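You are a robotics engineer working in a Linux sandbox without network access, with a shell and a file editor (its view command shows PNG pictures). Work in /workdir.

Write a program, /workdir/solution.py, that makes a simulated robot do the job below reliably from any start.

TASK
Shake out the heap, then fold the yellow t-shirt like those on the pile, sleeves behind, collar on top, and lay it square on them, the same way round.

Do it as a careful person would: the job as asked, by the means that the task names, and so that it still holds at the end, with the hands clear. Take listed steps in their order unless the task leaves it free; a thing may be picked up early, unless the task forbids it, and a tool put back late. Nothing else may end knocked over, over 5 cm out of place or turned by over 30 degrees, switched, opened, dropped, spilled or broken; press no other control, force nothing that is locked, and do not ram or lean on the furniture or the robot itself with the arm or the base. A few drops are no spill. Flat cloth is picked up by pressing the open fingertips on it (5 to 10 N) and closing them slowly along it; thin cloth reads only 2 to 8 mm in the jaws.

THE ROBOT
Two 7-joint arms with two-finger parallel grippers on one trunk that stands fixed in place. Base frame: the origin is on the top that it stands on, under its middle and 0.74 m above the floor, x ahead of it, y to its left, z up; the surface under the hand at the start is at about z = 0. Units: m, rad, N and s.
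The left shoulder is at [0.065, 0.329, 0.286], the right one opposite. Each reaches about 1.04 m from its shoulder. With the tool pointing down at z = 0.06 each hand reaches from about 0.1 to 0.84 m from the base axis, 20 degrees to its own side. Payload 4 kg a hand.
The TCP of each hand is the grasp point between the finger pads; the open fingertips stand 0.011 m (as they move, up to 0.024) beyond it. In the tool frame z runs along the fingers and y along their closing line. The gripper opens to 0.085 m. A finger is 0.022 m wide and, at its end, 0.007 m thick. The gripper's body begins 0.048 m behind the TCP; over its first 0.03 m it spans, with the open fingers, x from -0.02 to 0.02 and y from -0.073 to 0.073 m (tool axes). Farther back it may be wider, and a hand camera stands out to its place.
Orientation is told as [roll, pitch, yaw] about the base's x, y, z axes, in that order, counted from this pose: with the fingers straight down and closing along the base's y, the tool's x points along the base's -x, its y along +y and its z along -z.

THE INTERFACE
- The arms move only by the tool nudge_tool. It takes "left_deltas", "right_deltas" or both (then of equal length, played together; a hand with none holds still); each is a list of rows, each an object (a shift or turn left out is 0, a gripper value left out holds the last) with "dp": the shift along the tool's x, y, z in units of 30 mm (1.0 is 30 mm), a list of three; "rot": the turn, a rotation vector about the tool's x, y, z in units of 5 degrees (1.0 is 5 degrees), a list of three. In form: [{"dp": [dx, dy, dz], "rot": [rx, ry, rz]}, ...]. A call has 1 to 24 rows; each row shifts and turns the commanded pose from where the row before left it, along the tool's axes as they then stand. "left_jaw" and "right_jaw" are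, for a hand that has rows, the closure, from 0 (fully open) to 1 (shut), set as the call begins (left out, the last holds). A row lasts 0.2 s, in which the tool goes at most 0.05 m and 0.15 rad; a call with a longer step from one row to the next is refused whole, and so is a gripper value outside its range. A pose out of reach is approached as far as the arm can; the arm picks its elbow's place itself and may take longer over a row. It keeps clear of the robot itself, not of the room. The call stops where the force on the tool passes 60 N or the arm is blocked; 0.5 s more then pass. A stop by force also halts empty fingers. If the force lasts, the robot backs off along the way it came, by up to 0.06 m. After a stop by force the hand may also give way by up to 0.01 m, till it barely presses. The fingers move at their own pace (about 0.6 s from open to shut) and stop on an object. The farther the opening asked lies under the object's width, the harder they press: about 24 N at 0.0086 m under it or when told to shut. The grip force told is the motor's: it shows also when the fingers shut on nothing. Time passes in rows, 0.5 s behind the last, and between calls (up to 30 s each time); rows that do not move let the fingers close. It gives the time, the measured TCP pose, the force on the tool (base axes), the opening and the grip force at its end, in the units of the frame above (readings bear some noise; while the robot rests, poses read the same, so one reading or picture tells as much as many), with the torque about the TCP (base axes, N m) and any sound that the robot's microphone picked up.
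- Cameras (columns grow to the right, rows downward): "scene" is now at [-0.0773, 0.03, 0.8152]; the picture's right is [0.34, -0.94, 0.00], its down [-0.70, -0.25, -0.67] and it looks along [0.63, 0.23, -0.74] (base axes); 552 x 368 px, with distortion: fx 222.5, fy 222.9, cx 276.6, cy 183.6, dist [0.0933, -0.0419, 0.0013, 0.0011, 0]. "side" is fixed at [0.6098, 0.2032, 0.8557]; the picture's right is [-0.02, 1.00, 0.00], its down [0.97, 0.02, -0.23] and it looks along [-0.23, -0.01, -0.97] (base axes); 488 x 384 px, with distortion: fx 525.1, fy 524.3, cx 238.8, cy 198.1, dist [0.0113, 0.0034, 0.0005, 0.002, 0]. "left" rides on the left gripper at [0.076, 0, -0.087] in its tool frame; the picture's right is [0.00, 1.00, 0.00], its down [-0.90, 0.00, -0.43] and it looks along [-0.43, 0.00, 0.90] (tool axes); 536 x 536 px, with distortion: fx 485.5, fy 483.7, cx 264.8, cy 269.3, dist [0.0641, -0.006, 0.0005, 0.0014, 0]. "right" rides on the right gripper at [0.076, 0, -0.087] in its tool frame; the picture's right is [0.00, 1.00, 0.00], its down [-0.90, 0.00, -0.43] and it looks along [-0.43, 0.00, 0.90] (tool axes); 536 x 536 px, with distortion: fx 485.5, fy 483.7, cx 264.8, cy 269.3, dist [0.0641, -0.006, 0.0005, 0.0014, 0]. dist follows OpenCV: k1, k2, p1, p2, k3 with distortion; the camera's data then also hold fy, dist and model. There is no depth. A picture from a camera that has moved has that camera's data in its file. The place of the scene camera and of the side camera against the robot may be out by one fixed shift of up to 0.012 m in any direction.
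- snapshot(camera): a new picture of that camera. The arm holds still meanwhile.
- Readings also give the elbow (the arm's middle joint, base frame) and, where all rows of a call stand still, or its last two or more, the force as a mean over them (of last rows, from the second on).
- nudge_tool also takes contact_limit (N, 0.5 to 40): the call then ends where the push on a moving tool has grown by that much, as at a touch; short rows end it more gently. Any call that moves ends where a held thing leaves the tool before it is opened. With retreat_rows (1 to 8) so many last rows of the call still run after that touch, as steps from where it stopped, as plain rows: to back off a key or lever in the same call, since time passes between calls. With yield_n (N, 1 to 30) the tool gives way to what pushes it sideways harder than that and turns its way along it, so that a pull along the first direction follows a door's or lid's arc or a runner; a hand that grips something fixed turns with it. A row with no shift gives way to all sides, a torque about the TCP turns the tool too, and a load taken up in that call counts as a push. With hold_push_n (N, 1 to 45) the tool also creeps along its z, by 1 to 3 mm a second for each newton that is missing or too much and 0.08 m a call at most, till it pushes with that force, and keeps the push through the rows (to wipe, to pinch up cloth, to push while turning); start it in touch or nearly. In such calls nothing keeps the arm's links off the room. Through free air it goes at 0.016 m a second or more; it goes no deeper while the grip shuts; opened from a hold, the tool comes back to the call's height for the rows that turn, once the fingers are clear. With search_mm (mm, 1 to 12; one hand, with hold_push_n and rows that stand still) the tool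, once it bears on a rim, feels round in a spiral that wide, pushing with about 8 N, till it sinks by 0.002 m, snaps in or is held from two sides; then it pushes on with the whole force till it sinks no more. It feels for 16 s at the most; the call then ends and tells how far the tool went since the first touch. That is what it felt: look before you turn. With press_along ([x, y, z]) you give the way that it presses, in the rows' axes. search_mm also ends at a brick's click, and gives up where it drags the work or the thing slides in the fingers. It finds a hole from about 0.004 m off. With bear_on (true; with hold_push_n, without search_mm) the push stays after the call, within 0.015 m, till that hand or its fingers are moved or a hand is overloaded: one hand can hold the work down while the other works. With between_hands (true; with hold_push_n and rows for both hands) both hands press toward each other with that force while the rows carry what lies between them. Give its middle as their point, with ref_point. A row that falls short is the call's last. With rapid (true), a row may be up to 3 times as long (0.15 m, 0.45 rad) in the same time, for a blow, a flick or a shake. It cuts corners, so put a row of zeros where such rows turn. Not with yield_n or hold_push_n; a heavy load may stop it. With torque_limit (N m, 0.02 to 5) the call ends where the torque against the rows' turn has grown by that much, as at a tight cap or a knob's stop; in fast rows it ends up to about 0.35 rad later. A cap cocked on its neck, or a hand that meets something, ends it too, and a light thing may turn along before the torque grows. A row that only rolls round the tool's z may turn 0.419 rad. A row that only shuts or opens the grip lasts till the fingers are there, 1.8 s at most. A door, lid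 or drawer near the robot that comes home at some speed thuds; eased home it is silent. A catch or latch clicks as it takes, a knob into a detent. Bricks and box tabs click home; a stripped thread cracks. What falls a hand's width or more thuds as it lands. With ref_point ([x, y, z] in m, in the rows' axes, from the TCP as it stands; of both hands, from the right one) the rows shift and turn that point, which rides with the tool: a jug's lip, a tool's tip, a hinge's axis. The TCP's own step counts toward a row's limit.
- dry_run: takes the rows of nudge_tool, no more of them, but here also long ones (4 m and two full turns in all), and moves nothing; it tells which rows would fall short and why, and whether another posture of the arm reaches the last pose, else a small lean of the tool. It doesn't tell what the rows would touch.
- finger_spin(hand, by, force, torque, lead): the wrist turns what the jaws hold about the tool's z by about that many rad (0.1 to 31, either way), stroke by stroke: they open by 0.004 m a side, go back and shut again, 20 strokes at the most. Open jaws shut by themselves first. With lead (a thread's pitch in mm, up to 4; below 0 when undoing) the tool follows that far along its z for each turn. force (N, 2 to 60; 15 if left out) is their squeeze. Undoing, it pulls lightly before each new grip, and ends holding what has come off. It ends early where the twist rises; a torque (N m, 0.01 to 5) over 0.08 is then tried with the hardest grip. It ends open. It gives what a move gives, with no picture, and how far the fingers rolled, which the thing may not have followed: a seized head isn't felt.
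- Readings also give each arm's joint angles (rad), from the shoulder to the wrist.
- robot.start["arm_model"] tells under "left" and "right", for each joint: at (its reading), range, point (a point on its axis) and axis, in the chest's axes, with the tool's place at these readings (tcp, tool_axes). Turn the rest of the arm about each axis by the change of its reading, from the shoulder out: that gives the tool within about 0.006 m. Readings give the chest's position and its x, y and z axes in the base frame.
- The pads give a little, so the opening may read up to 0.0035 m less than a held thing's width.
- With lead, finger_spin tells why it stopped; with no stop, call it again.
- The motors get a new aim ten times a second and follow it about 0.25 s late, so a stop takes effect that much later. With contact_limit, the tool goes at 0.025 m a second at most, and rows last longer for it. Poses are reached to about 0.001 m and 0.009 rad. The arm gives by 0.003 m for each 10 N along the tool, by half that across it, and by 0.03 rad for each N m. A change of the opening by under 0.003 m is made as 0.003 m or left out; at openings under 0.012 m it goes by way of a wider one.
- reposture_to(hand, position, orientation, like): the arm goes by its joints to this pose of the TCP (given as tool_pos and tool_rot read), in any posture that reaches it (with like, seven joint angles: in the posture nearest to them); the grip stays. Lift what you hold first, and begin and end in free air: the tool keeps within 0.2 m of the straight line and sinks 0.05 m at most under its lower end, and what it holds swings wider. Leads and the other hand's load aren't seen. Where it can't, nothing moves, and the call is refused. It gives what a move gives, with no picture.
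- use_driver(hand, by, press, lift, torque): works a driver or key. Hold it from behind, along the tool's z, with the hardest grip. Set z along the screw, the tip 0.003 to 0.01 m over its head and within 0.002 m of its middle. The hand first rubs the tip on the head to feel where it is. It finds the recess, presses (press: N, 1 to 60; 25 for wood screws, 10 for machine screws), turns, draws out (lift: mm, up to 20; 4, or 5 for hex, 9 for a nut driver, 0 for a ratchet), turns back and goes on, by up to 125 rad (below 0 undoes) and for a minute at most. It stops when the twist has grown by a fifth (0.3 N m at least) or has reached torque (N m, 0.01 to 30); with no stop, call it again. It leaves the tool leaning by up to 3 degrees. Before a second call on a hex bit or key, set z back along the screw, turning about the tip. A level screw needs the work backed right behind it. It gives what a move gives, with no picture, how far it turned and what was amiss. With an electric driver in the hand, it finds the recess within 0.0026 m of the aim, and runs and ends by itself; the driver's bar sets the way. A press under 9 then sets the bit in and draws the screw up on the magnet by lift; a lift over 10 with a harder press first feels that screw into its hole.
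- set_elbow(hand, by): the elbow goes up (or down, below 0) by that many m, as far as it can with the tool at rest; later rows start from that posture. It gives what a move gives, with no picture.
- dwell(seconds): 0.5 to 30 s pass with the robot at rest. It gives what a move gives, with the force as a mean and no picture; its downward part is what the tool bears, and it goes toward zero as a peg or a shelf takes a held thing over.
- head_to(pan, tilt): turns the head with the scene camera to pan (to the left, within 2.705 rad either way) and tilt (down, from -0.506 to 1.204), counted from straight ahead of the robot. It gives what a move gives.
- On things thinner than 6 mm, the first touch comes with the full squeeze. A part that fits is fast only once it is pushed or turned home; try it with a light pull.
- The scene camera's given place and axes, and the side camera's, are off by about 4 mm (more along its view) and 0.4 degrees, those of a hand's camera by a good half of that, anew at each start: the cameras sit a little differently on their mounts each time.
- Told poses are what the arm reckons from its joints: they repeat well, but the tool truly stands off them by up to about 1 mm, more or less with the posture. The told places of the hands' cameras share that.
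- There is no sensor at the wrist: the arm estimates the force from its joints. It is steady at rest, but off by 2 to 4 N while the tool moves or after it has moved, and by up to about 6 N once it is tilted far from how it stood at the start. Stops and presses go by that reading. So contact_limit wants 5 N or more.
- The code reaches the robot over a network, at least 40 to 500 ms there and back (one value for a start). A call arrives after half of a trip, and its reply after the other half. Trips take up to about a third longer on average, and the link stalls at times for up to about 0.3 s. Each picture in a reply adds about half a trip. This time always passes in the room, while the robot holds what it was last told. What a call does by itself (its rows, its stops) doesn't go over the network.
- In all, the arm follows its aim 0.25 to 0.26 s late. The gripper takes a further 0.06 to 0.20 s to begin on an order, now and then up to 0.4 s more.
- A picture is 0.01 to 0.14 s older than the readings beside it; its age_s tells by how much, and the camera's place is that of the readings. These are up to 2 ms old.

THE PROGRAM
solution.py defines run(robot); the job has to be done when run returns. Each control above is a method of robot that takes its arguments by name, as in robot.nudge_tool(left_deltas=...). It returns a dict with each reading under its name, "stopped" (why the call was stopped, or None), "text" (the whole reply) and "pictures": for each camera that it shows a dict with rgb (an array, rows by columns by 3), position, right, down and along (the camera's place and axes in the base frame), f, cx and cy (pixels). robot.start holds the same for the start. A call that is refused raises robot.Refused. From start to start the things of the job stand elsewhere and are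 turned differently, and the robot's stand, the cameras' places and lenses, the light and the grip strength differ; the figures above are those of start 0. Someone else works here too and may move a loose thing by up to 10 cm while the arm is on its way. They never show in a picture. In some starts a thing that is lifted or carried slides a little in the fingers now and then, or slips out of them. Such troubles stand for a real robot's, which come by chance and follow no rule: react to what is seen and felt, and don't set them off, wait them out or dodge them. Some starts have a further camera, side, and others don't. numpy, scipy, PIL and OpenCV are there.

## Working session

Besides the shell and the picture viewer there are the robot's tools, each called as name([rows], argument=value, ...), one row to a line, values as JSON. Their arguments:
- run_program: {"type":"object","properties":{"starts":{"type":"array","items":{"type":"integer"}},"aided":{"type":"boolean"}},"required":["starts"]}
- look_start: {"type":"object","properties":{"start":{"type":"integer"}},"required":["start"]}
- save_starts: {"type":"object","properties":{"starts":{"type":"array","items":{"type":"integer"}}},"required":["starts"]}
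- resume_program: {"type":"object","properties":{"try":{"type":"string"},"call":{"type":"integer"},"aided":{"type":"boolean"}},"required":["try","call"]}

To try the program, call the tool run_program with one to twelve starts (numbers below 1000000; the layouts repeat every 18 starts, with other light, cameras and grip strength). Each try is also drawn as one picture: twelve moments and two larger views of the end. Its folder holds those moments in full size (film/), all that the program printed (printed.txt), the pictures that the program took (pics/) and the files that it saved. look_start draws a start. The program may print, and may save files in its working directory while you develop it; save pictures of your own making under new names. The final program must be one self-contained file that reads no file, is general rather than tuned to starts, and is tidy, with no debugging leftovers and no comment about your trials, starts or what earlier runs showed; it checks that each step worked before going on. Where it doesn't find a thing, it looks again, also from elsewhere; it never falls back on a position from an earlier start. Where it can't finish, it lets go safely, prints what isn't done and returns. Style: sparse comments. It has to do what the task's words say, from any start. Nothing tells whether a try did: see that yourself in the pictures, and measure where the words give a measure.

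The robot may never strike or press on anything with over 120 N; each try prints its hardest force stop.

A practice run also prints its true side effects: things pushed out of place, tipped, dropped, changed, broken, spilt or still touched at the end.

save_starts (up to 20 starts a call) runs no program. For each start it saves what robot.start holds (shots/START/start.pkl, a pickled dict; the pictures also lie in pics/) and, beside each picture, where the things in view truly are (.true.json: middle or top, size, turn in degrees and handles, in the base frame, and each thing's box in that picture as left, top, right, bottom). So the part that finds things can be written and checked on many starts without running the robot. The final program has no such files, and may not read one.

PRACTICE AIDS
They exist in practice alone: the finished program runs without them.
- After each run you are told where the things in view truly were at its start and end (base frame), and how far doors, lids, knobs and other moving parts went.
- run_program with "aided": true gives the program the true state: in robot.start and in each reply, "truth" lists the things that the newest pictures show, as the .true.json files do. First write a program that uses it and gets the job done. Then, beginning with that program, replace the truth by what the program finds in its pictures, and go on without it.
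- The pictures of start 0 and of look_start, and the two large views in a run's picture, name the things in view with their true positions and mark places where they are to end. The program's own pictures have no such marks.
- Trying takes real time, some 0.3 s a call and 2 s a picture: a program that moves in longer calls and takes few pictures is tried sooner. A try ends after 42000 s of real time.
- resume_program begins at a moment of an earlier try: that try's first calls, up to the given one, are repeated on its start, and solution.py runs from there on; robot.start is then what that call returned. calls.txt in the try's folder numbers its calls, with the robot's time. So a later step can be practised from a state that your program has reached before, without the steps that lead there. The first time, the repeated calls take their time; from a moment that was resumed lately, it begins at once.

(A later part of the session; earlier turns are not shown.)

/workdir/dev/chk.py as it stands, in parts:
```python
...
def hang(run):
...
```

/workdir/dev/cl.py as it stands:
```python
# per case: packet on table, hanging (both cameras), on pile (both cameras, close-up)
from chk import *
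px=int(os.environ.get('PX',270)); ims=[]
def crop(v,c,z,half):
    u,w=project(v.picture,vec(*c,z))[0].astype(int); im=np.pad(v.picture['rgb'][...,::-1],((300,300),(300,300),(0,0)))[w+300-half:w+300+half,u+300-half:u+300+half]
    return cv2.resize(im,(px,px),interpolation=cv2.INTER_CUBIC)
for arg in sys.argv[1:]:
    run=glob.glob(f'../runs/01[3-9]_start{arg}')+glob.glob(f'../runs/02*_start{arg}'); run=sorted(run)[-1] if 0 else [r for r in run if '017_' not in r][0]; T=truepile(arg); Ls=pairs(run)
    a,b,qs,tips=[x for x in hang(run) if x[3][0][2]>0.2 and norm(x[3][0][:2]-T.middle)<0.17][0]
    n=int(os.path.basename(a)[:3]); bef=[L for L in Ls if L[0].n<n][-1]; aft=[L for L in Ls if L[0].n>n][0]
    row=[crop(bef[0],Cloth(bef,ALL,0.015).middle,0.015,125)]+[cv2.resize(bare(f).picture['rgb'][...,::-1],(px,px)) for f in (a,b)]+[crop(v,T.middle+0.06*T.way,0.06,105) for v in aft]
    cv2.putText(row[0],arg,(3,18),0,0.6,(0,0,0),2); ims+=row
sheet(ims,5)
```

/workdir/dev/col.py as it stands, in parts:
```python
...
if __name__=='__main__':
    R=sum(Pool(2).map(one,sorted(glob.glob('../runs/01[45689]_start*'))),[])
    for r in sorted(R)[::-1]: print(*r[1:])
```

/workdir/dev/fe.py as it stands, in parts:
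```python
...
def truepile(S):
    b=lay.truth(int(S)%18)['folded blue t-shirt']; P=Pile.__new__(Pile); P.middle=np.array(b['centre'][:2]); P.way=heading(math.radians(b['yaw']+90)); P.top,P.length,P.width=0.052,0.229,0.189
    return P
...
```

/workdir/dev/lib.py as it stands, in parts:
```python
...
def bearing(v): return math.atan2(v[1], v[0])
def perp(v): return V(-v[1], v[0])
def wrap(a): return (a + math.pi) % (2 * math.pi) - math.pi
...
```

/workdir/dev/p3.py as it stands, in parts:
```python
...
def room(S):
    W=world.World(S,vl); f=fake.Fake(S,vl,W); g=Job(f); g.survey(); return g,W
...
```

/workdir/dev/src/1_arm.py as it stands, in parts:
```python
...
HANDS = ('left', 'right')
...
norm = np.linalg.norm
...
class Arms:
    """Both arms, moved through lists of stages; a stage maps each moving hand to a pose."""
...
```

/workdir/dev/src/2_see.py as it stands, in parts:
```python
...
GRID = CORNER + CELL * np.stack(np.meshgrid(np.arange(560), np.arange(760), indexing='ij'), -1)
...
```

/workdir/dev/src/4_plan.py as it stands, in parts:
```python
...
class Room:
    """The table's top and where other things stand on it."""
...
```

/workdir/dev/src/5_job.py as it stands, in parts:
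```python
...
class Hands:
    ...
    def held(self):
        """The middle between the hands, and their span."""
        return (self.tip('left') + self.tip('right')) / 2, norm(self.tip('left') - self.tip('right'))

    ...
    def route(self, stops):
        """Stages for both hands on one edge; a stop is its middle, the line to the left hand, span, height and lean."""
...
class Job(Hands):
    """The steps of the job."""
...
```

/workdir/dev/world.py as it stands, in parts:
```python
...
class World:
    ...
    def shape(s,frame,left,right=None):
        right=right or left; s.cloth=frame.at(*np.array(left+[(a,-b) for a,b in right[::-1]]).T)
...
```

run_program(starts=[387,396,397,398,399,402,403,404,407,408,412,413])

```text
start 387: the program ran to its end; ended at 252 s after 125 calls; force stops 0; side effects: none; picture: runs/030_start387/film.png
truly, at the start (base frame, m): yellow t-shirt middle [0.51, 0.068, 0.032], its own corners (two of the hem, then the upper outer ends) [[0.431, 0.067, 0.001], [0.504, 0.072, 0.001], [0.555, -0.033, 0.001], [0.459, 0.147, 0.001]], the middle of its top edge [0.593, 0.041, 0.005], 21% lying open; purple towel middle [0.548, 0.323, 0.016], its own corners [[0.48, 0.197, 0.001], [0.643, 0.219, 0.012], [0.603, 0.426, 0.001], [0.459, 0.428, 0.001]], 29% lying open; folded blue t-shirt middle [0.284, -0.182, 0.041], turned -107.0 degrees; folded red t-shirt middle [0.283, -0.188, 0.02], turned -108.0 degrees; washing board middle [0.283, -0.184, 0.005], turned -108.0 degrees
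truly, at the end (base frame, m): yellow t-shirt middle [0.277, -0.177, 0.065], its own corners (two of the hem, then the upper outer ends) [[0.36, -0.173, 0.064], [0.328, -0.252, 0.065], [0.285, -0.194, 0.064], [0.33, -0.158, 0.06]], the middle of its top edge [0.287, -0.205, 0.079], 26% lying open; purple towel middle [0.547, 0.322, 0.015], its own corners [[0.436, 0.179, 0.001], [0.645, 0.22, 0.011], [0.603, 0.426, 0.001], [0.459, 0.428, 0.001]], 31% lying open; folded blue t-shirt middle [0.284, -0.182, 0.041], turned -107.0 degrees; folded red t-shirt middle [0.283, -0.188, 0.02], turned -108.0 degrees; washing board middle [0.283, -0.184, 0.005], turned -108.0 degrees
truly, parts that move: noodle machine crank turns from 0 (shut) to 360 (open) degrees: 0 at the start, 0 to 0 on the way, 0 at the end

start 396: the program ran to its end; ended at 300 s after 152 calls; force stops 0; side effects: none; picture: runs/030_start396/film.png
truly, at the start (base frame, m): yellow t-shirt middle [0.596, 0.236, 0.032], its own corners (two of the hem, then the upper outer ends) [[0.518, 0.221, 0.001], [0.588, 0.239, 0.001], [0.659, 0.146, 0.001], [0.53, 0.305, 0.001]], the middle of its top edge [0.682, 0.226, 0.005], 21% lying open; folded blue t-shirt middle [0.349, -0.026, 0.041], turned -63.0 degrees; folded red t-shirt middle [0.352, -0.033, 0.02], turned -65.0 degrees; washing board middle [0.351, -0.028, 0.005], turned -64.0 degrees; purple towel middle [0.598, 0.523, 0.016], its own corners [[0.53, 0.397, 0.001], [0.693, 0.419, 0.012], [0.653, 0.626, 0.001], [0.509, 0.628, 0.001]], 29% lying open
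truly, at the end (base frame, m): yellow t-shirt middle [0.34, -0.029, 0.067], its own corners (two of the hem, then the upper outer ends) [[0.385, 0.026, 0.077], [0.426, -0.017, 0.073], [0.376, -0.071, 0.063], [0.322, 0.021, 0.061]], the middle of its top edge [0.429, 0.013, 0.064], 25% lying open; purple towel middle [0.598, 0.523, 0.016], its own corners [[0.544, 0.39, 0.001], [0.693, 0.419, 0.012], [0.653, 0.626, 0.001], [0.509, 0.628, 0.001]], 29% lying open

start 397: the program ran to its end; ended at 572 s after 279 calls; force stops 0; side effects: none; picture: runs/030_start397/film.png
truly, at the start (base frame, m): yellow t-shirt middle [0.505, 0.145, 0.032], its own corners (two of the hem, then the upper outer ends) [[0.46, 0.21, 0.001], [0.505, 0.152, 0.001], [0.447, 0.051, 0.001], [0.542, 0.232, 0.001]], the middle of its top edge [0.53, 0.061, 0.005], 20% lying open; folded blue t-shirt middle [0.195, 0.133, 0.041], turned -115.0 degrees; purple towel middle [0.722, 0.301, 0.016], its own corners [[0.585, 0.259, 0.001], [0.716, 0.16, 0.012], [0.833, 0.335, 0.001], [0.733, 0.438, 0.001]], 29% lying open; folded red t-shirt middle [0.195, 0.128, 0.02], turned -116.0 degrees; washing board middle [0.194, 0.131, 0.005], turned -116.0 degrees
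truly, at the end (base frame, m): yellow t-shirt middle [0.319, 0.48, 0.007], its own corners (two of the hem, then the upper outer ends) [[0.561, 0.52, 0.005], [0.388, 0.249, 0.004], [0.168, 0.321, 0.016], [0.351, 0.695, 0.021]], the middle of its top edge [0.335, 0.486, 0.006], 64% lying open
The yellow t-shirt is not shaken out, not folded, not laid neatly on the pile: the shirt would not lie flat.

start 398: the program ran to its end; ended at 240 s after 122 calls; force stops 0; side effects: none; picture: runs/030_start398/film.png
truly, at the start (base frame, m): yellow t-shirt middle [0.589, -0.22, 0.032], its own corners (two of the hem, then the upper outer ends) [[0.577, -0.142, 0.001], [0.591, -0.213, 0.001], [0.495, -0.279, 0.001], [0.66, -0.158, 0.001]], the middle of its top edge [0.574, -0.306, 0.005], 21% lying open; folded blue t-shirt middle [0.296, -0.019, 0.041], turned 156.0 degrees; folded red t-shirt middle [0.295, -0.017, 0.02], turned 154.0 degrees; washing board middle [0.293, -0.018, 0.005], turned 155.0 degrees
truly, at the end (base frame, m): yellow t-shirt middle [0.289, -0.013, 0.066], its own corners (two of the hem, then the upper outer ends) [[0.279, -0.089, 0.08], [0.182, -0.063, 0.067], [0.268, 0.017, 0.069], [0.335, -0.037, 0.061]], the middle of its top edge [0.251, -0.106, 0.076], 27% lying open

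start 399: the program ran to its end; ended at 434 s after 231 calls; force stops 0; side effects: none; picture: runs/030_start399/film.png
truly, at the start (base frame, m): yellow t-shirt middle [0.502, 0.165, 0.032], its own corners (two of the hem, then the upper outer ends) [[0.423, 0.171, 0.001], [0.496, 0.169, 0.001], [0.538, 0.06, 0.001], [0.459, 0.249, 0.001]], the middle of its top edge [0.582, 0.13, 0.005], 20% lying open; folded blue t-shirt middle [0.254, -0.148, 0.041], turned -88.0 degrees; folded red t-shirt middle [0.257, -0.152, 0.02], turned -90.0 degrees; washing board middle [0.254, -0.15, 0.005], turned -89.0 degrees; purple towel middle [0.498, 0.423, 0.016], its own corners [[0.43, 0.297, 0.001], [0.593, 0.319, 0.012], [0.553, 0.526, 0.001], [0.409, 0.528, 0.001]], 29% lying open
truly, at the end (base frame, m): yellow t-shirt middle [0.262, 0.18, 0.02], its own corners (two of the hem, then the upper outer ends) [[0.144, 0.34, 0.002], [0.159, 0.244, 0.002], [0.402, 0.089, 0.012], [0.22, 0.181, 0.004]], the middle of its top edge [0.342, 0.06, 0.005], 28% lying open; purple towel middle [0.498, 0.423, 0.016], its own corners [[0.417, 0.288, 0.001], [0.593, 0.319, 0.012], [0.553, 0.526, 0.001], [0.409, 0.528, 0.001]], 29% lying open
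The yellow t-shirt is not shaken out, not folded, not laid neatly on the pile: a pose is out of reach.

start 402: the program ran to its end; ended at 276 s after 140 calls; force stops 0; side effects: none; picture: runs/030_start402/film.png
truly, at the start (base frame, m): yellow t-shirt middle [0.563, 0.059, 0.032], its own corners (two of the hem, then the upper outer ends) [[0.484, 0.054, 0.001], [0.556, 0.063, 0.001], [0.613, -0.039, 0.001], [0.507, 0.136, 0.001]], the middle of its top edge [0.647, 0.037, 0.005], 21% lying open; folded blue t-shirt middle [0.333, -0.216, 0.041], turned -77.0 degrees; purple towel middle [0.598, 0.324, 0.016], its own corners [[0.53, 0.197, 0.001], [0.693, 0.219, 0.012], [0.653, 0.426, 0.001], [0.509, 0.428, 0.001]], 29% lying open; folded red t-shirt middle [0.337, -0.214, 0.02], turned -79.0 degrees; washing board middle [0.334, -0.218, 0.005], turned -78.0 degrees
truly, at the end (base frame, m): yellow t-shirt middle [0.33, -0.226, 0.067], its own corners (two of the hem, then the upper outer ends) [[0.406, -0.147, 0.067], [0.413, -0.232, 0.063], [0.36, -0.237, 0.065], [0.318, -0.148, 0.057]], the middle of its top edge [0.406, -0.218, 0.076], 24% lying open; folded blue t-shirt middle [0.333, -0.216, 0.041], turned -77.0 degrees; folded red t-shirt middle [0.337, -0.214, 0.02], turned -79.0 degrees; purple towel middle [0.598, 0.323, 0.016], its own corners [[0.543, 0.188, 0.001], [0.693, 0.219, 0.012], [0.653, 0.426, 0.001], [0.509, 0.428, 0.001]], 29% lying open; washing board middle [0.334, -0.218, 0.005], turned -78.0 degrees
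truly, parts that move: noodle machine crank turns from 0 (shut) to 360 (open) degrees: 0 at the start, 0 to 0 on the way, 0 at the end

start 403: the program ran to its end; ended at 300 s after 128 calls; force stops 0; side effects: none; picture: runs/030_start403/film.png
truly, at the start (base frame, m): yellow t-shirt middle [0.522, 0.073, 0.032], its own corners (two of the hem, then the upper outer ends) [[0.444, 0.058, 0.001], [0.515, 0.075, 0.001], [0.584, -0.019, 0.001], [0.457, 0.142, 0.001]], the middle of its top edge [0.608, 0.061, 0.005], 21% lying open; purple towel middle [0.548, 0.323, 0.016], its own corners [[0.48, 0.197, 0.001], [0.643, 0.219, 0.012], [0.603, 0.426, 0.001], [0.459, 0.428, 0.001]], 29% lying open; folded blue t-shirt middle [0.271, -0.216, 0.041], turned -80.0 degrees; folded red t-shirt middle [0.275, -0.214, 0.02], turned -81.0 degrees; washing board middle [0.272, -0.218, 0.005], turned -80.0 degrees
truly, at the end (base frame, m): yellow t-shirt middle [0.259, -0.213, 0.064], its own corners (two of the hem, then the upper outer ends) [[0.344, -0.164, 0.066], [0.356, -0.24, 0.062], [0.268, -0.262, 0.061], [0.255, -0.172, 0.068]], the middle of its top edge [0.367, -0.205, 0.053], 28% lying open; purple towel middle [0.547, 0.323, 0.015], its own corners [[0.439, 0.187, 0.001], [0.644, 0.219, 0.011], [0.603, 0.426, 0.001], [0.459, 0.428, 0.001]], 30% lying open; folded blue t-shirt middle [0.271, -0.216, 0.041], turned -80.0 degrees; folded red t-shirt middle [0.275, -0.214, 0.02], turned -81.0 degrees; washing board middle [0.272, -0.218, 0.005], turned -80.0 degrees
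truly, parts that move: noodle machine crank turns from 0 (shut) to 360 (open) degrees: 0 at the start, 0 to 0 on the way, 0 at the end

start 404: the program ran to its end; ended at 273 s after 123 calls; force stops 0; side effects: none; picture: runs/030_start404/film.png
truly, at the start (base frame, m): yellow t-shirt middle [0.568, -0.01, 0.032], its own corners (two of the hem, then the upper outer ends) [[0.489, -0.001, 0.001], [0.561, -0.006, 0.001], [0.599, -0.116, 0.001], [0.526, 0.075, 0.001]], the middle of its top edge [0.646, -0.047, 0.005], 21% lying open; folded blue t-shirt middle [0.35, -0.243, 0.041], turned -68.0 degrees; folded red t-shirt middle [0.354, -0.248, 0.02], turned -69.0 degrees; washing board middle [0.352, -0.245, 0.005], turned -68.0 degrees; purple towel middle [0.598, 0.273, 0.016], its own corners [[0.53, 0.147, 0.001], [0.693, 0.169, 0.012], [0.653, 0.376, 0.001], [0.509, 0.378, 0.001]], 29% lying open
truly, at the end (base frame, m): yellow t-shirt middle [0.335, -0.242, 0.065], its own corners (two of the hem, then the upper outer ends) [[0.401, -0.186, 0.067], [0.417, -0.227, 0.068], [0.364, -0.295, 0.061], [0.339, -0.196, 0.064]], the middle of its top edge [0.428, -0.206, 0.053], 27% lying open; noodle machine crank middle [0.424, 0.794, 0.187], turned to 0.0 degrees (shut 0.0, open 360.0); folded blue t-shirt middle [0.35, -0.243, 0.041], turned -68.0 degrees; folded red t-shirt middle [0.354, -0.248, 0.02], turned -69.0 degrees; washing board middle [0.352, -0.245, 0.005], turned -68.0 degrees; purple towel middle [0.598, 0.273, 0.016], its own corners [[0.517, 0.14, 0.001], [0.693, 0.169, 0.012], [0.653, 0.376, 0.001], [0.509, 0.378, 0.001]], 29% lying open
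truly, parts that move: noodle machine crank turns from 0 (shut) to 360 (open) degrees: 0 at the start, 0 to 0 on the way, 0 at the end

start 407: the program ran to its end; ended at 235 s after 126 calls; force stops 0; side effects: none; picture: runs/030_start407/film.png
truly, at the start (base frame, m): yellow t-shirt middle [0.542, 0.046, 0.032], its own corners (two of the hem, then the upper outer ends) [[0.47, 0.012, 0.001], [0.535, 0.046, 0.001], [0.625, -0.028, 0.001], [0.463, 0.097, 0.001]], the middle of its top edge [0.629, 0.056, 0.005], 20% lying open; folded blue t-shirt middle [0.333, -0.255, 0.041], turned -88.0 degrees; folded red t-shirt middle [0.337, -0.258, 0.02], turned -89.0 degrees; washing board middle [0.333, -0.257, 0.005], turned -88.0 degrees; purple towel middle [0.598, 0.324, 0.016], its own corners [[0.53, 0.197, 0.001], [0.693, 0.219, 0.012], [0.653, 0.426, 0.001], [0.509, 0.428, 0.001]], 29% lying open
truly, at the end (base frame, m): yellow t-shirt middle [0.332, -0.256, 0.065], its own corners (two of the hem, then the upper outer ends) [[0.386, -0.199, 0.067], [0.413, -0.291, 0.061], [0.339, -0.289, 0.064], [0.318, -0.17, 0.068]], the middle of its top edge [0.44, -0.261, 0.053], 27% lying open; folded blue t-shirt middle [0.333, -0.255, 0.041], turned -88.0 degrees; noodle machine crank middle [0.424, 0.844, 0.187], turned to 0.0 degrees (shut 0.0, open 360.0); folded red t-shirt middle [0.337, -0.258, 0.02], turned -89.0 degrees; washing board middle [0.333, -0.257, 0.005], turned -88.0 degrees; purple towel middle [0.597, 0.323, 0.016], its own corners [[0.503, 0.186, 0.001], [0.693, 0.219, 0.012], [0.653, 0.426, 0.001], [0.509, 0.428, 0.001]], 30% lying open
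truly, parts that move: noodle machine crank turns from 0 (shut) to 360 (open) degrees: 0 at the start, 0 to 0 on the way, 0 at the end

start 408: the program ran to its end; ended at 226 s after 126 calls; force stops 0; side effects: none; picture: runs/030_start408/film.png
truly, at the start (base frame, m): yellow t-shirt middle [0.619, 0.149, 0.032], its own corners (two of the hem, then the upper outer ends) [[0.54, 0.148, 0.001], [0.613, 0.153, 0.001], [0.664, 0.048, 0.001], [0.568, 0.229, 0.001]], the middle of its top edge [0.702, 0.122, 0.005], 21% lying open; folded blue t-shirt middle [0.325, -0.081, 0.041], turned -109.0 degrees; folded red t-shirt middle [0.324, -0.085, 0.02], turned -111.0 degrees; washing board middle [0.325, -0.083, 0.005], turned -110.0 degrees; purple towel middle [0.598, 0.423, 0.016], its own corners [[0.53, 0.297, 0.001], [0.693, 0.319, 0.012], [0.653, 0.526, 0.001], [0.509, 0.528, 0.001]], 29% lying open
truly, at the end (base frame, m): yellow t-shirt middle [0.317, -0.077, 0.064], its own corners (two of the hem, then the upper outer ends) [[0.42, -0.067, 0.062], [0.39, -0.133, 0.061], [0.33, -0.141, 0.064], [0.335, 0.019, 0.061]], the middle of its top edge [0.422, -0.114, 0.053], 29% lying open; purple towel middle [0.598, 0.422, 0.015], its own corners [[0.513, 0.271, 0.001], [0.697, 0.32, 0.011], [0.653, 0.526, 0.001], [0.509, 0.528, 0.001]], 31% lying open

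start 412: the program ran to its end; ended at 248 s after 124 calls; force stops 0; side effects: none; picture: runs/030_start412/film.png
truly, at the start (base frame, m): yellow t-shirt middle [0.616, -0.087, 0.032], its own corners (two of the hem, then the upper outer ends) [[0.537, -0.095, 0.001], [0.609, -0.084, 0.001], [0.669, -0.183, 0.001], [0.557, -0.012, 0.001]], the middle of its top edge [0.7, -0.106, 0.005], 20% lying open; folded blue t-shirt middle [0.362, -0.233, 0.041], turned -109.0 degrees; folded red t-shirt middle [0.361, -0.238, 0.02], turned -110.0 degrees; washing board middle [0.362, -0.235, 0.005], turned -109.0 degrees; purple towel middle [0.598, 0.273, 0.016], its own corners [[0.53, 0.147, 0.001], [0.693, 0.169, 0.012], [0.653, 0.376, 0.001], [0.509, 0.378, 0.001]], 29% lying open
truly, at the end (base frame, m): yellow t-shirt middle [0.361, -0.23, 0.065], its own corners (two of the hem, then the upper outer ends) [[0.449, -0.198, 0.066], [0.412, -0.309, 0.066], [0.347, -0.264, 0.061], [0.403, -0.206, 0.06]], the middle of its top edge [0.455, -0.272, 0.054], 27% lying open; noodle machine crank middle [0.424, 0.794, 0.187], turned to 0.0 degrees (shut 0.0, open 360.0); folded blue t-shirt middle [0.362, -0.233, 0.041], turned -109.0 degrees; folded red t-shirt middle [0.361, -0.238, 0.02], turned -110.0 degrees; washing board middle [0.362, -0.235, 0.005], turned -109.0 degrees; purple towel middle [0.598, 0.271, 0.015], its own corners [[0.522, 0.109, 0.001], [0.697, 0.17, 0.011], [0.653, 0.376, 0.001], [0.509, 0.378, 0.001]], 31% lying open
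truly, parts that move: noodle machine crank turns from 0 (shut) to 360 (open) degrees: 0 at the start, 0 to 0 on the way, 0 at the end

start 413: the program ran to its end; ended at 246 s after 128 calls; force stops 0; side effects: none; picture: runs/030_start413/film.png
truly, at the start (base frame, m): yellow t-shirt middle [0.545, -0.063, 0.032], its own corners (two of the hem, then the upper outer ends) [[0.468, -0.081, 0.001], [0.538, -0.061, 0.001], [0.61, -0.153, 0.001], [0.479, 0.004, 0.001]], the middle of its top edge [0.632, -0.073, 0.005], 20% lying open; folded blue t-shirt middle [0.363, -0.31, 0.041], turned -112.0 degrees; folded red t-shirt middle [0.361, -0.312, 0.02], turned -113.0 degrees; washing board middle [0.362, -0.312, 0.005], turned -113.0 degrees; purple towel middle [0.598, 0.223, 0.016], its own corners [[0.53, 0.097, 0.001], [0.693, 0.119, 0.012], [0.653, 0.326, 0.001], [0.509, 0.328, 0.001]], 29% lying open
truly, at the end (base frame, m): yellow t-shirt middle [0.36, -0.315, 0.065], its own corners (two of the hem, then the upper outer ends) [[0.467, -0.296, 0.061], [0.421, -0.385, 0.063], [0.352, -0.343, 0.071], [0.408, -0.301, 0.058]], the middle of its top edge [0.463, -0.352, 0.053], 28% lying open; noodle machine crank middle [0.424, 0.744, 0.187], turned to 0.0 degrees (shut 0.0, open 360.0); folded blue t-shirt middle [0.363, -0.31, 0.041], turned -112.0 degrees; folded red t-shirt middle [0.361, -0.312, 0.02], turned -113.0 degrees; washing board middle [0.362, -0.312, 0.005], turned -113.0 degrees
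truly, parts that move: noodle machine crank turns from 0 (shut) to 360 (open) degrees: 0 at the start, 0 to 0 on the way, 0 at the end
```

```bash
cd /workdir/dev; ls ../runs | tail -12; python3 fe.py 029 387 396 397 398 399 402; cp v/a.png v/b.png; python3 fe.py 029 403 404 407 408 412 413
```

```text
030_start387
030_start396
030_start397
030_start398
030_start399
030_start402
030_start403
030_start404
030_start407
030_start408
030_start412
030_start413Traceback (most recent call last):
  File "/workdir/dev/fe.py", line 20, in <module>
    Ls=pairs(f'../runs/{sys.argv[1]}_start{S}'); T=truepile(S); L=Ls[-1]
                                                                  ~~^^^^
IndexError: list index out of range
Traceback (most recent call last):
  File "/workdir/dev/fe.py", line 20, in <module>
    Ls=pairs(f'../runs/{sys.argv[1]}_start{S}'); T=truepile(S); L=Ls[-1]
                                                                  ~~^^^^
IndexError: list index out of range
```

```bash
cd /workdir/dev; ls ../runs/030_start387/pics | wc -l; python3 fe.py 030 387 396 398 402 403; cp v/a.png v/b.png; python3 fe.py 030 404 407 408 412 413
```

```text
86
387 size 201 x 202 (pile seen 220 x 185) fill 0.92 turn -0.6 crease 5.6 corners vs seen pile [[-17, 8], [-21, 9], [2, 5], [-2, 12]] worst vs true 26
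396 size 210 x 188 (pile seen 224 x 187) fill 0.89 turn -5.2 crease 4.7 corners vs seen pile [[-3, -8], [-19, 9], [4, -9], [-12, 9]] worst vs true 21
398 size 206 x 193 (pile seen 219 x 181) fill 0.91 turn -7.3 crease 4.3 corners vs seen pile [[13, -17], [-10, 27], [-5, 2], [-28, 8]] worst vs true 30
402 size 210 x 181 (pile seen 216 x 187) fill 0.89 turn -3.8 crease 0.4 corners vs seen pile [[3, -21], [-8, 13], [1, 0], [-10, -7]] worst vs true 25
403 size 218 x 196 (pile seen 216 x 184) fill 0.92 turn -3.1 crease 0.8 corners vs seen pile [[5, 0], [-9, 12], [11, -4], [-3, 15]] worst vs true 15
404 size 217 x 191 (pile seen 221 x 189) fill 0.90 turn +2.6 crease 0.0 corners vs seen pile [[-10, 12], [-5, -10], [1, -4], [6, 6]] worst vs true 16
407 size 220 x 189 (pile seen 220 x 186) fill 0.92 turn -6.9 crease 2.5 corners vs seen pile [[16, -13], [0, 15], [-1, -4], [-17, 6]] worst vs true 24
408 size 224 x 207 (pile seen 217 x 184) fill 0.89 turn +0.0 crease 2.8 corners vs seen pile [[6, 13], [7, 10], [0, 11], [1, 11]] worst vs true 11
412 size 217 x 188 (pile seen 217 x 183) fill 0.92 turn -3.2 crease 0.0 corners vs seen pile [[12, -1], [1, 5], [-2, -8], [-13, 12]] worst vs true 16
413 size 218 x 195 (pile seen 215 x 186) fill 0.92 turn +3.6 crease 0.0 corners vs seen pile [[6, 8], [18, 0], [-16, 15], [-3, -6]] worst vs true 21
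```

View /workdir/dev/v/b.png

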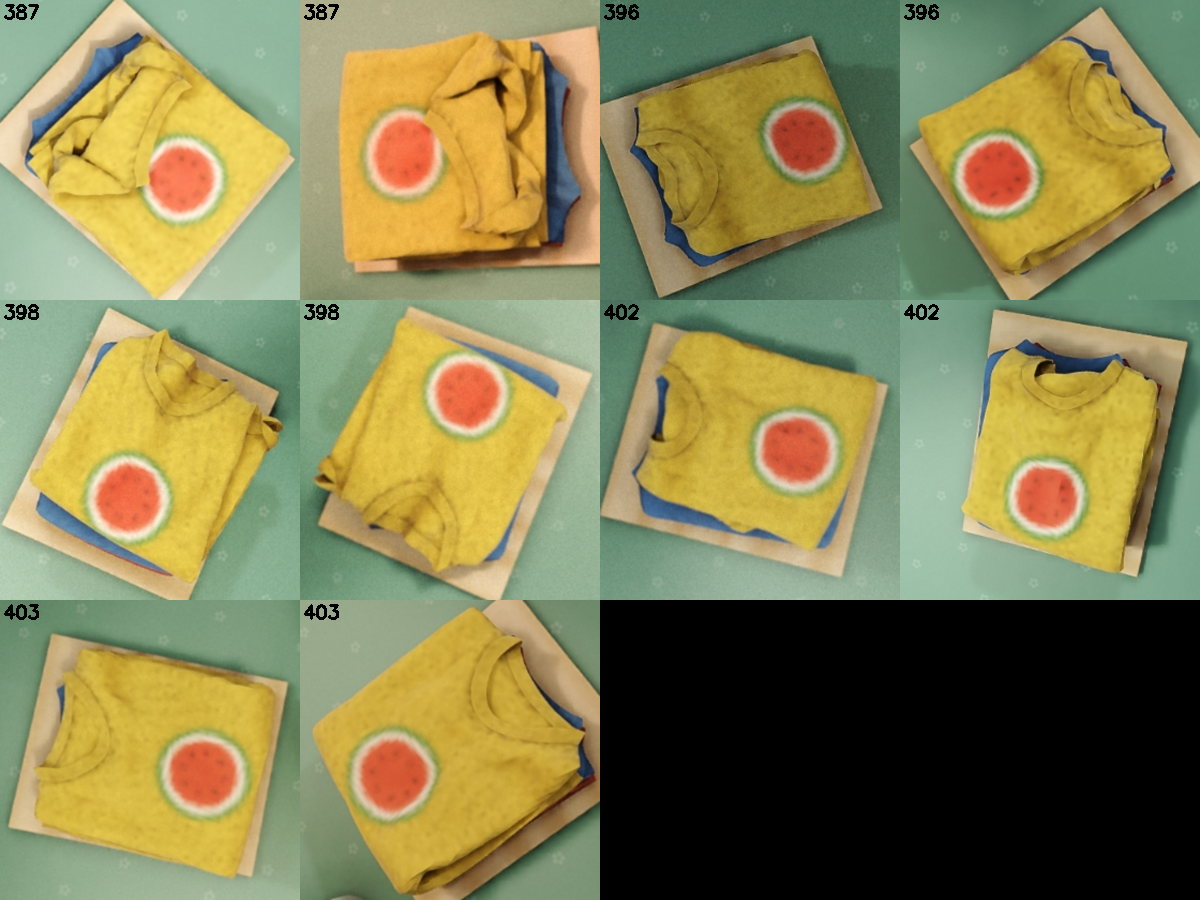

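View /workdir/dev/v/a.png

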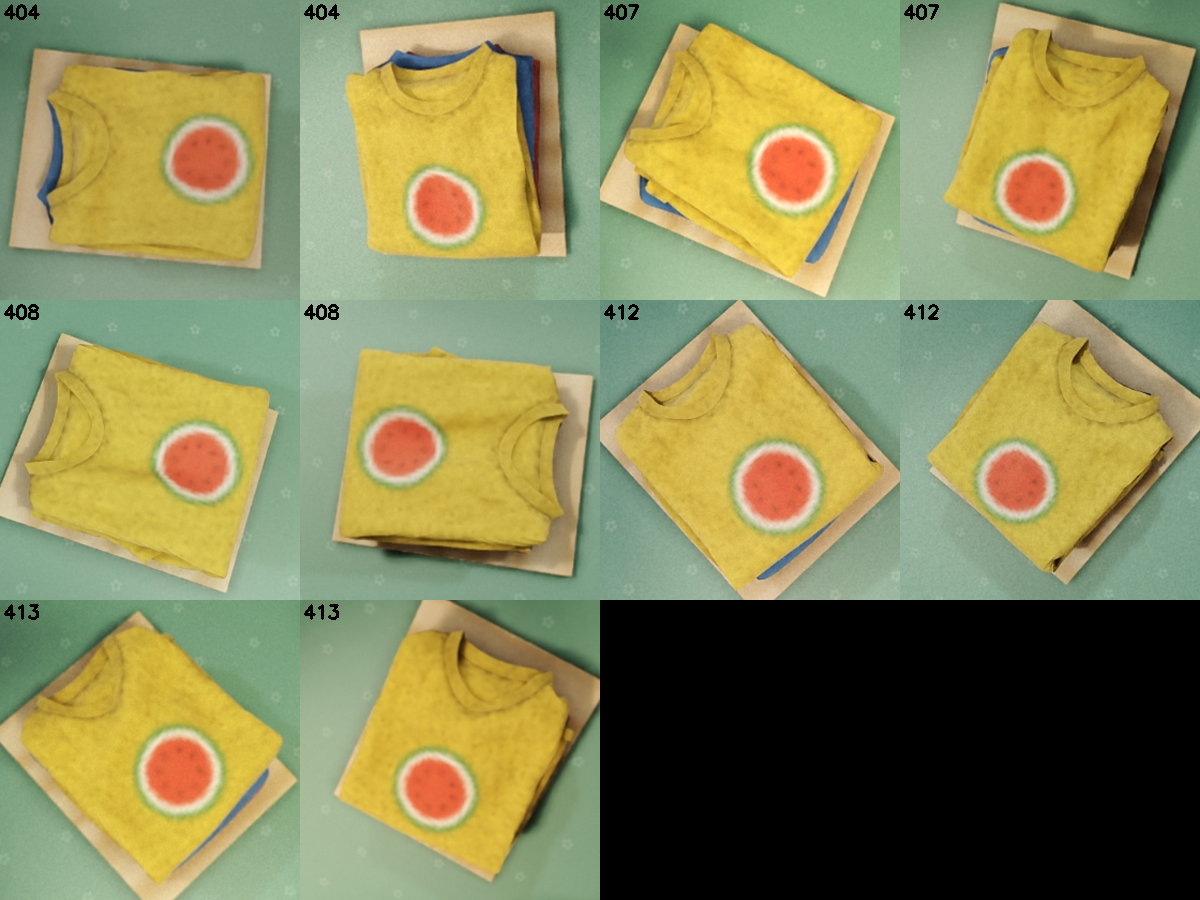

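```bash
cd /workdir/dev; cat fs.py; python3 fs.py 030 397; cp v/a.png v/b.png; python3 fs.py 030 399
```

```text
# all looks of log-less runs: python3 fs.py RUN start[:first] ...
from fe import *
px=int(os.environ.get('PX',180)); ims=[]; cols=int(os.environ.get('COLS',8))
for a in sys.argv[2:]:
    S,_,k=a.partition(':'); T=truepile(S); row=[]
    for L in pairs(f'../runs/{sys.argv[1]}_start{S}')[int(k or 0):]:
        m=blob(vote(L,yellow,0.005)[0]>0.5); A=area(m); c=GRID[m].mean(0) if m.any() else T.middle
        half=0.3 if A>0.1 else 0.26 if A>0.06 else 0.17; z=0.065 if norm(c-T.middle)<0.07 else 0.008
        d=Draw(rgbmap(L,z),c,half,(px+.5)*CELL/2/half); d.text(f'{S} #{L[0].n}'); row.append(d.im[:px,:px])
    ims+=row+[row[0]*0]*(-len(row)%cols)
sheet(ims,cols)
```

View /workdir/dev/v/b.png

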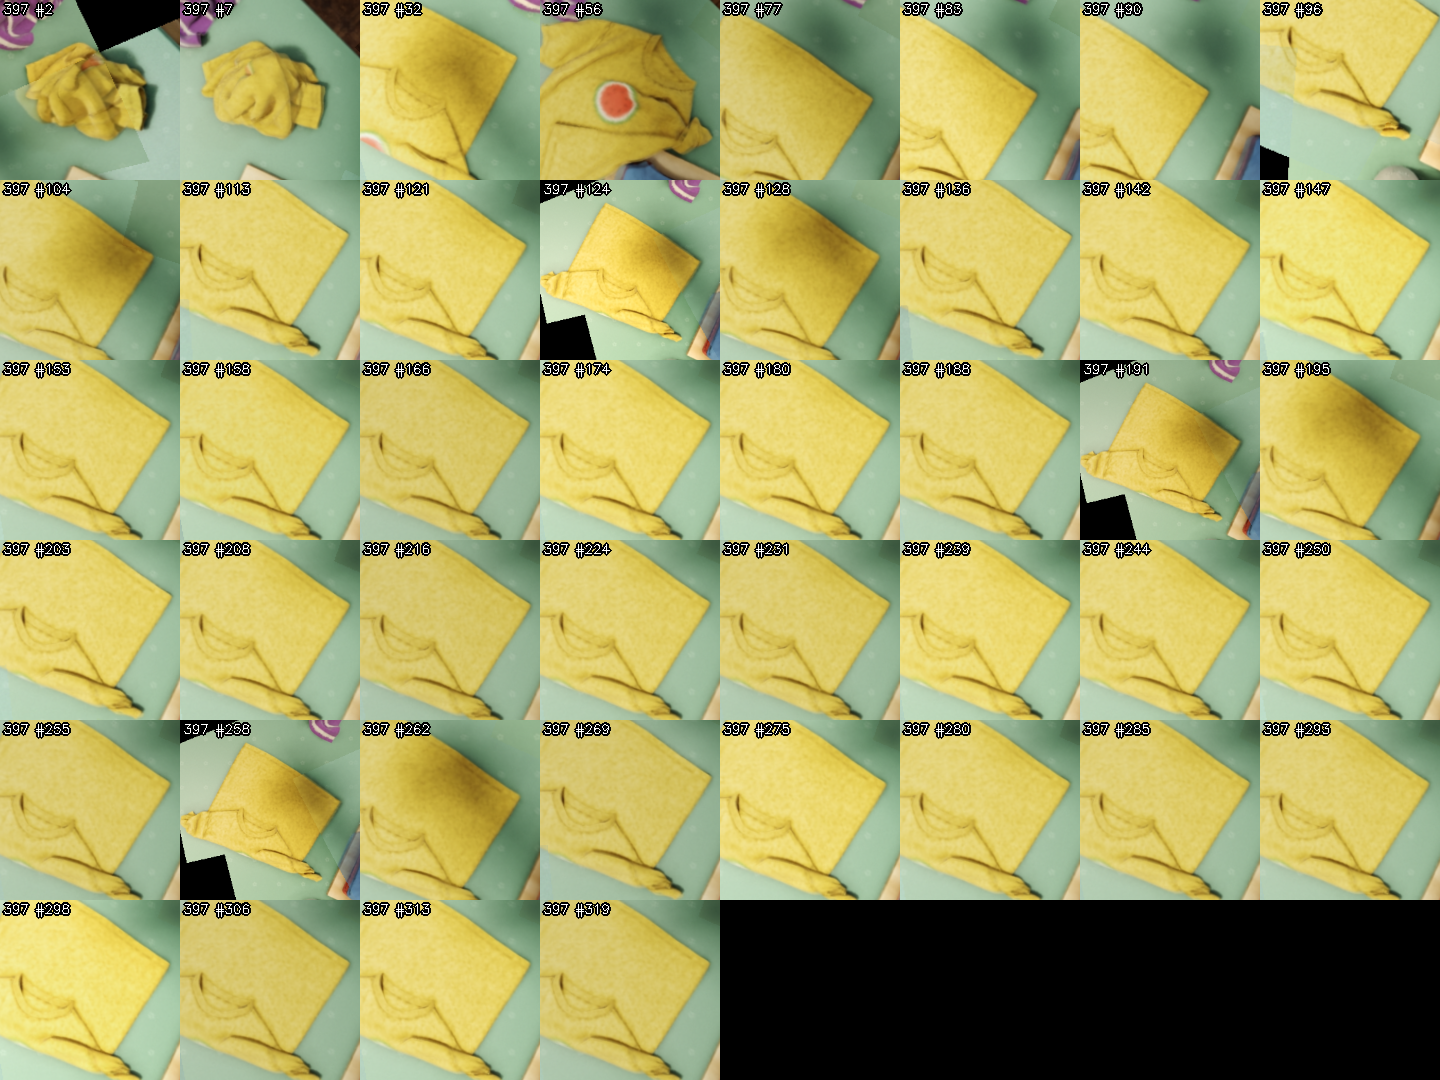

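View /workdir/dev/v/a.png

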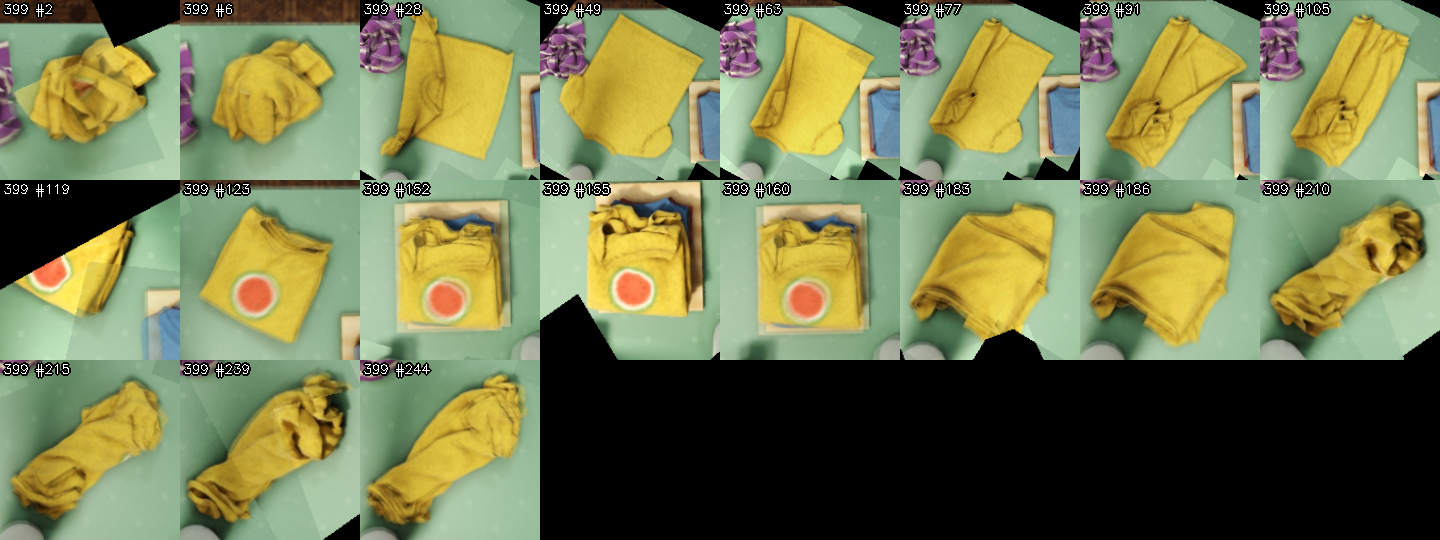

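```bash
cd /workdir/dev; cat chk.py | head -14; sed -i "s#glob.glob('../runs/01\[45689\]_start\*')#sum([glob.glob(f'../runs/{r}_start*') for r in sys.argv[1:]],[])#" col.py; python3 col.py 030; cat > ln.py <<'E'
from chk import *
for S in sys.argv[2:]:
    run=f'../runs/{sys.argv[1]}_start{S}'; T=truepile(S)
    a,b,qs,tips=[x for x in hang(run) if x[3][0][2]>0.2 and norm(x[3][0][:2]-T.middle)<0.17][0]
    job=Job.__new__(Job); job.arms=Arms.__new__(Arms); job.arms.aim=dict(zip(HANDS,qs))
    job.room=Room.__new__(Room); job.room.top=np.ones(GRID.shape[:2],bool); job.room.things=~job.room.top
    job.yaws={h:job.arms.aim[h][3] for h in HANDS}; way=T.way; job.line=perp(way); fold,span=job.held(); hg=tips[0][2]-0.052-0.035
    stops=[(fold+way*k*hg*math.cos(a),0.052+z+k*hg*math.sin(a),math.cos(a)) for a,k,z in ((1.54,1,0),(1.1,.93,.008),(.7,.9,.008))]+[(fold+way*(hg-0.013),0.104,1)]
    q=job.route([(m,perp(way),span,z,0.65*k*way) for m,z,k in stops])[-1]
    print(S,'hang %.0f span %.0f'%(hg*1e3,span*1e3),*['%s fwd %.0f side %+.0f yawoff %+.0f'%(h[0],math.degrees(q[h][4:]@way),math.degrees(q[h][4:]@perp(way)),math.degrees(wrap(2*(q[h][3]-bearing(perp(way))))/2)) for h in HANDS])
E
python3 ln.py 030 387 399 396 402 398 403 404 407 408 412 413; sed -i "s#run=glob.glob(f'../runs/01\[3-9\]_start{arg}')+glob.glob(f'../runs/02\*_start{arg}'); run=sorted(run)\[-1\] if 0 else \[r for r in run if '017_' not in r\]\[0\]#run=sorted(glob.glob(f'../runs/*_start{arg}'))[-1]#" cl.py; python3 cl.py 387 399 396 402 398
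```

```text
from fe import *
import types
def hang(run):
    fs=[f for f in sorted(glob.glob(run+'/pics/*.png')) if '/000_' not in f and 'scene' not in f]; out=[]
    for a,b in zip(fs,fs[1:]):
        if not(a.endswith('left.png') and b.endswith('right.png')): continue
        js=[json.load(open(x[:-3]+'json')) for x in (a,b)]; qs=[]
        for h,j in zip(HANDS,js):
            r,d,al=(np.array(j[k]) for k in ('right','down','along')); x=unit(-0.903*d-0.43*al); z=unit(-0.43*d+0.903*al)
            R=np.stack([x,np.cross(z,x),z],-1); qs.append(to_pose(h,np.array(j['position'])-R@CAMERA,R))
        tips=[fingertips(q) for q in qs]
        if all(0.125<t[2]<0.28 for t in tips) and 0.1<norm(tips[0]-tips[1])<0.18: out.append((a,b,qs,tips))
    return out
if __name__=='__main__':
030_start413 L0 220 hang 149 in 71 from shoulder 65 62 | L 218 dL -2 collar at +12 fold at -10 bare 4 turn +3.7
030_start398 L0 217 hang 148 in 70 from shoulder 54 45 | L 206 dL -12 collar at +2 fold at -16 bare 13 turn -6.9
030_start412 L0 219 hang 152 in 66 from shoulder 50 57 | L 217 dL -2 collar at +7 fold at -7 bare 4 turn -3.4
030_start387 L0 213 hang 147 in 65 from shoulder 52 66 | L 201 dL -12 collar at -19 fold at +0 bare 28 turn -1.1
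030_start396 L0 207 hang 143 in 64 from shoulder 53 58 | L 210 dL +4 collar at -11 fold at -4 bare 24 turn -4.9
030_start407 L0 220 hang 157 in 63 from shoulder 48 50 | L 220 dL +0 collar at +8 fold at -8 bare 13 turn -4.9
030_start402 L0 208 hang 146 in 62 from shoulder 30 60 | L 210 dL +2 collar at -2 fold at -4 bare 22 turn -3.7
030_start403 L0 219 hang 157 in 61 from shoulder 44 51 | L 218 dL -0 collar at -2 fold at +4 bare 12 turn -4.0
030_start408 L0 222 hang 166 in 56 from shoulder 36 49 | L 224 dL +2 collar at +6 fold at +0 bare 2 turn +0.3
030_start404 L0 206 hang 150 in 56 from shoulder 52 52 | L 217 dL +11 collar at -8 fold at +4 bare 17 turn +1.4
030_start399 L0 200 hang 149 in 51 from shoulder 46 52 | L 200 dL -0 collar at -8 fold at -8 bare 22 turn +0.0
387 hang 146 span 145 l fwd 37 side +0 yawoff +0 r fwd 11 side -8 yawoff -0
399 hang 156 span 145 l fwd 37 side -7 yawoff -2 r fwd 10 side +1 yawoff -3
396 hang 140 span 129 l fwd 31 side -12 yawoff -0 r fwd 31 side +3 yawoff -6
402 hang 151 span 113 l fwd 42 side -8 yawoff +16 r fwd 19 side +11 yawoff -1
398 hang 151 span 148 l fwd 40 side -6 yawoff -16 r fwd 28 side +3 yawoff +13
403 hang 158 span 151 l fwd 36 side -7 yawoff -1 r fwd 9 side -2 yawoff -1
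404 hang 152 span 157 l fwd 7 side -2 yawoff -17 r fwd 24 side +5 yawoff +1
407 hang 158 span 132 l fwd 37 side -7 yawoff +15 r fwd 17 side +8 yawoff -2
408 hang 164 span 149 l fwd 33 side -9 yawoff +0 r fwd 37 side -0 yawoff -1
412 hang 155 span 145 l fwd 31 side -2 yawoff -1 r fwd 18 side -7 yawoff -1
413 hang 150 span 156 l fwd 33 side -9 yawoff +0 r fwd 16 side -1 yawoff +1
```

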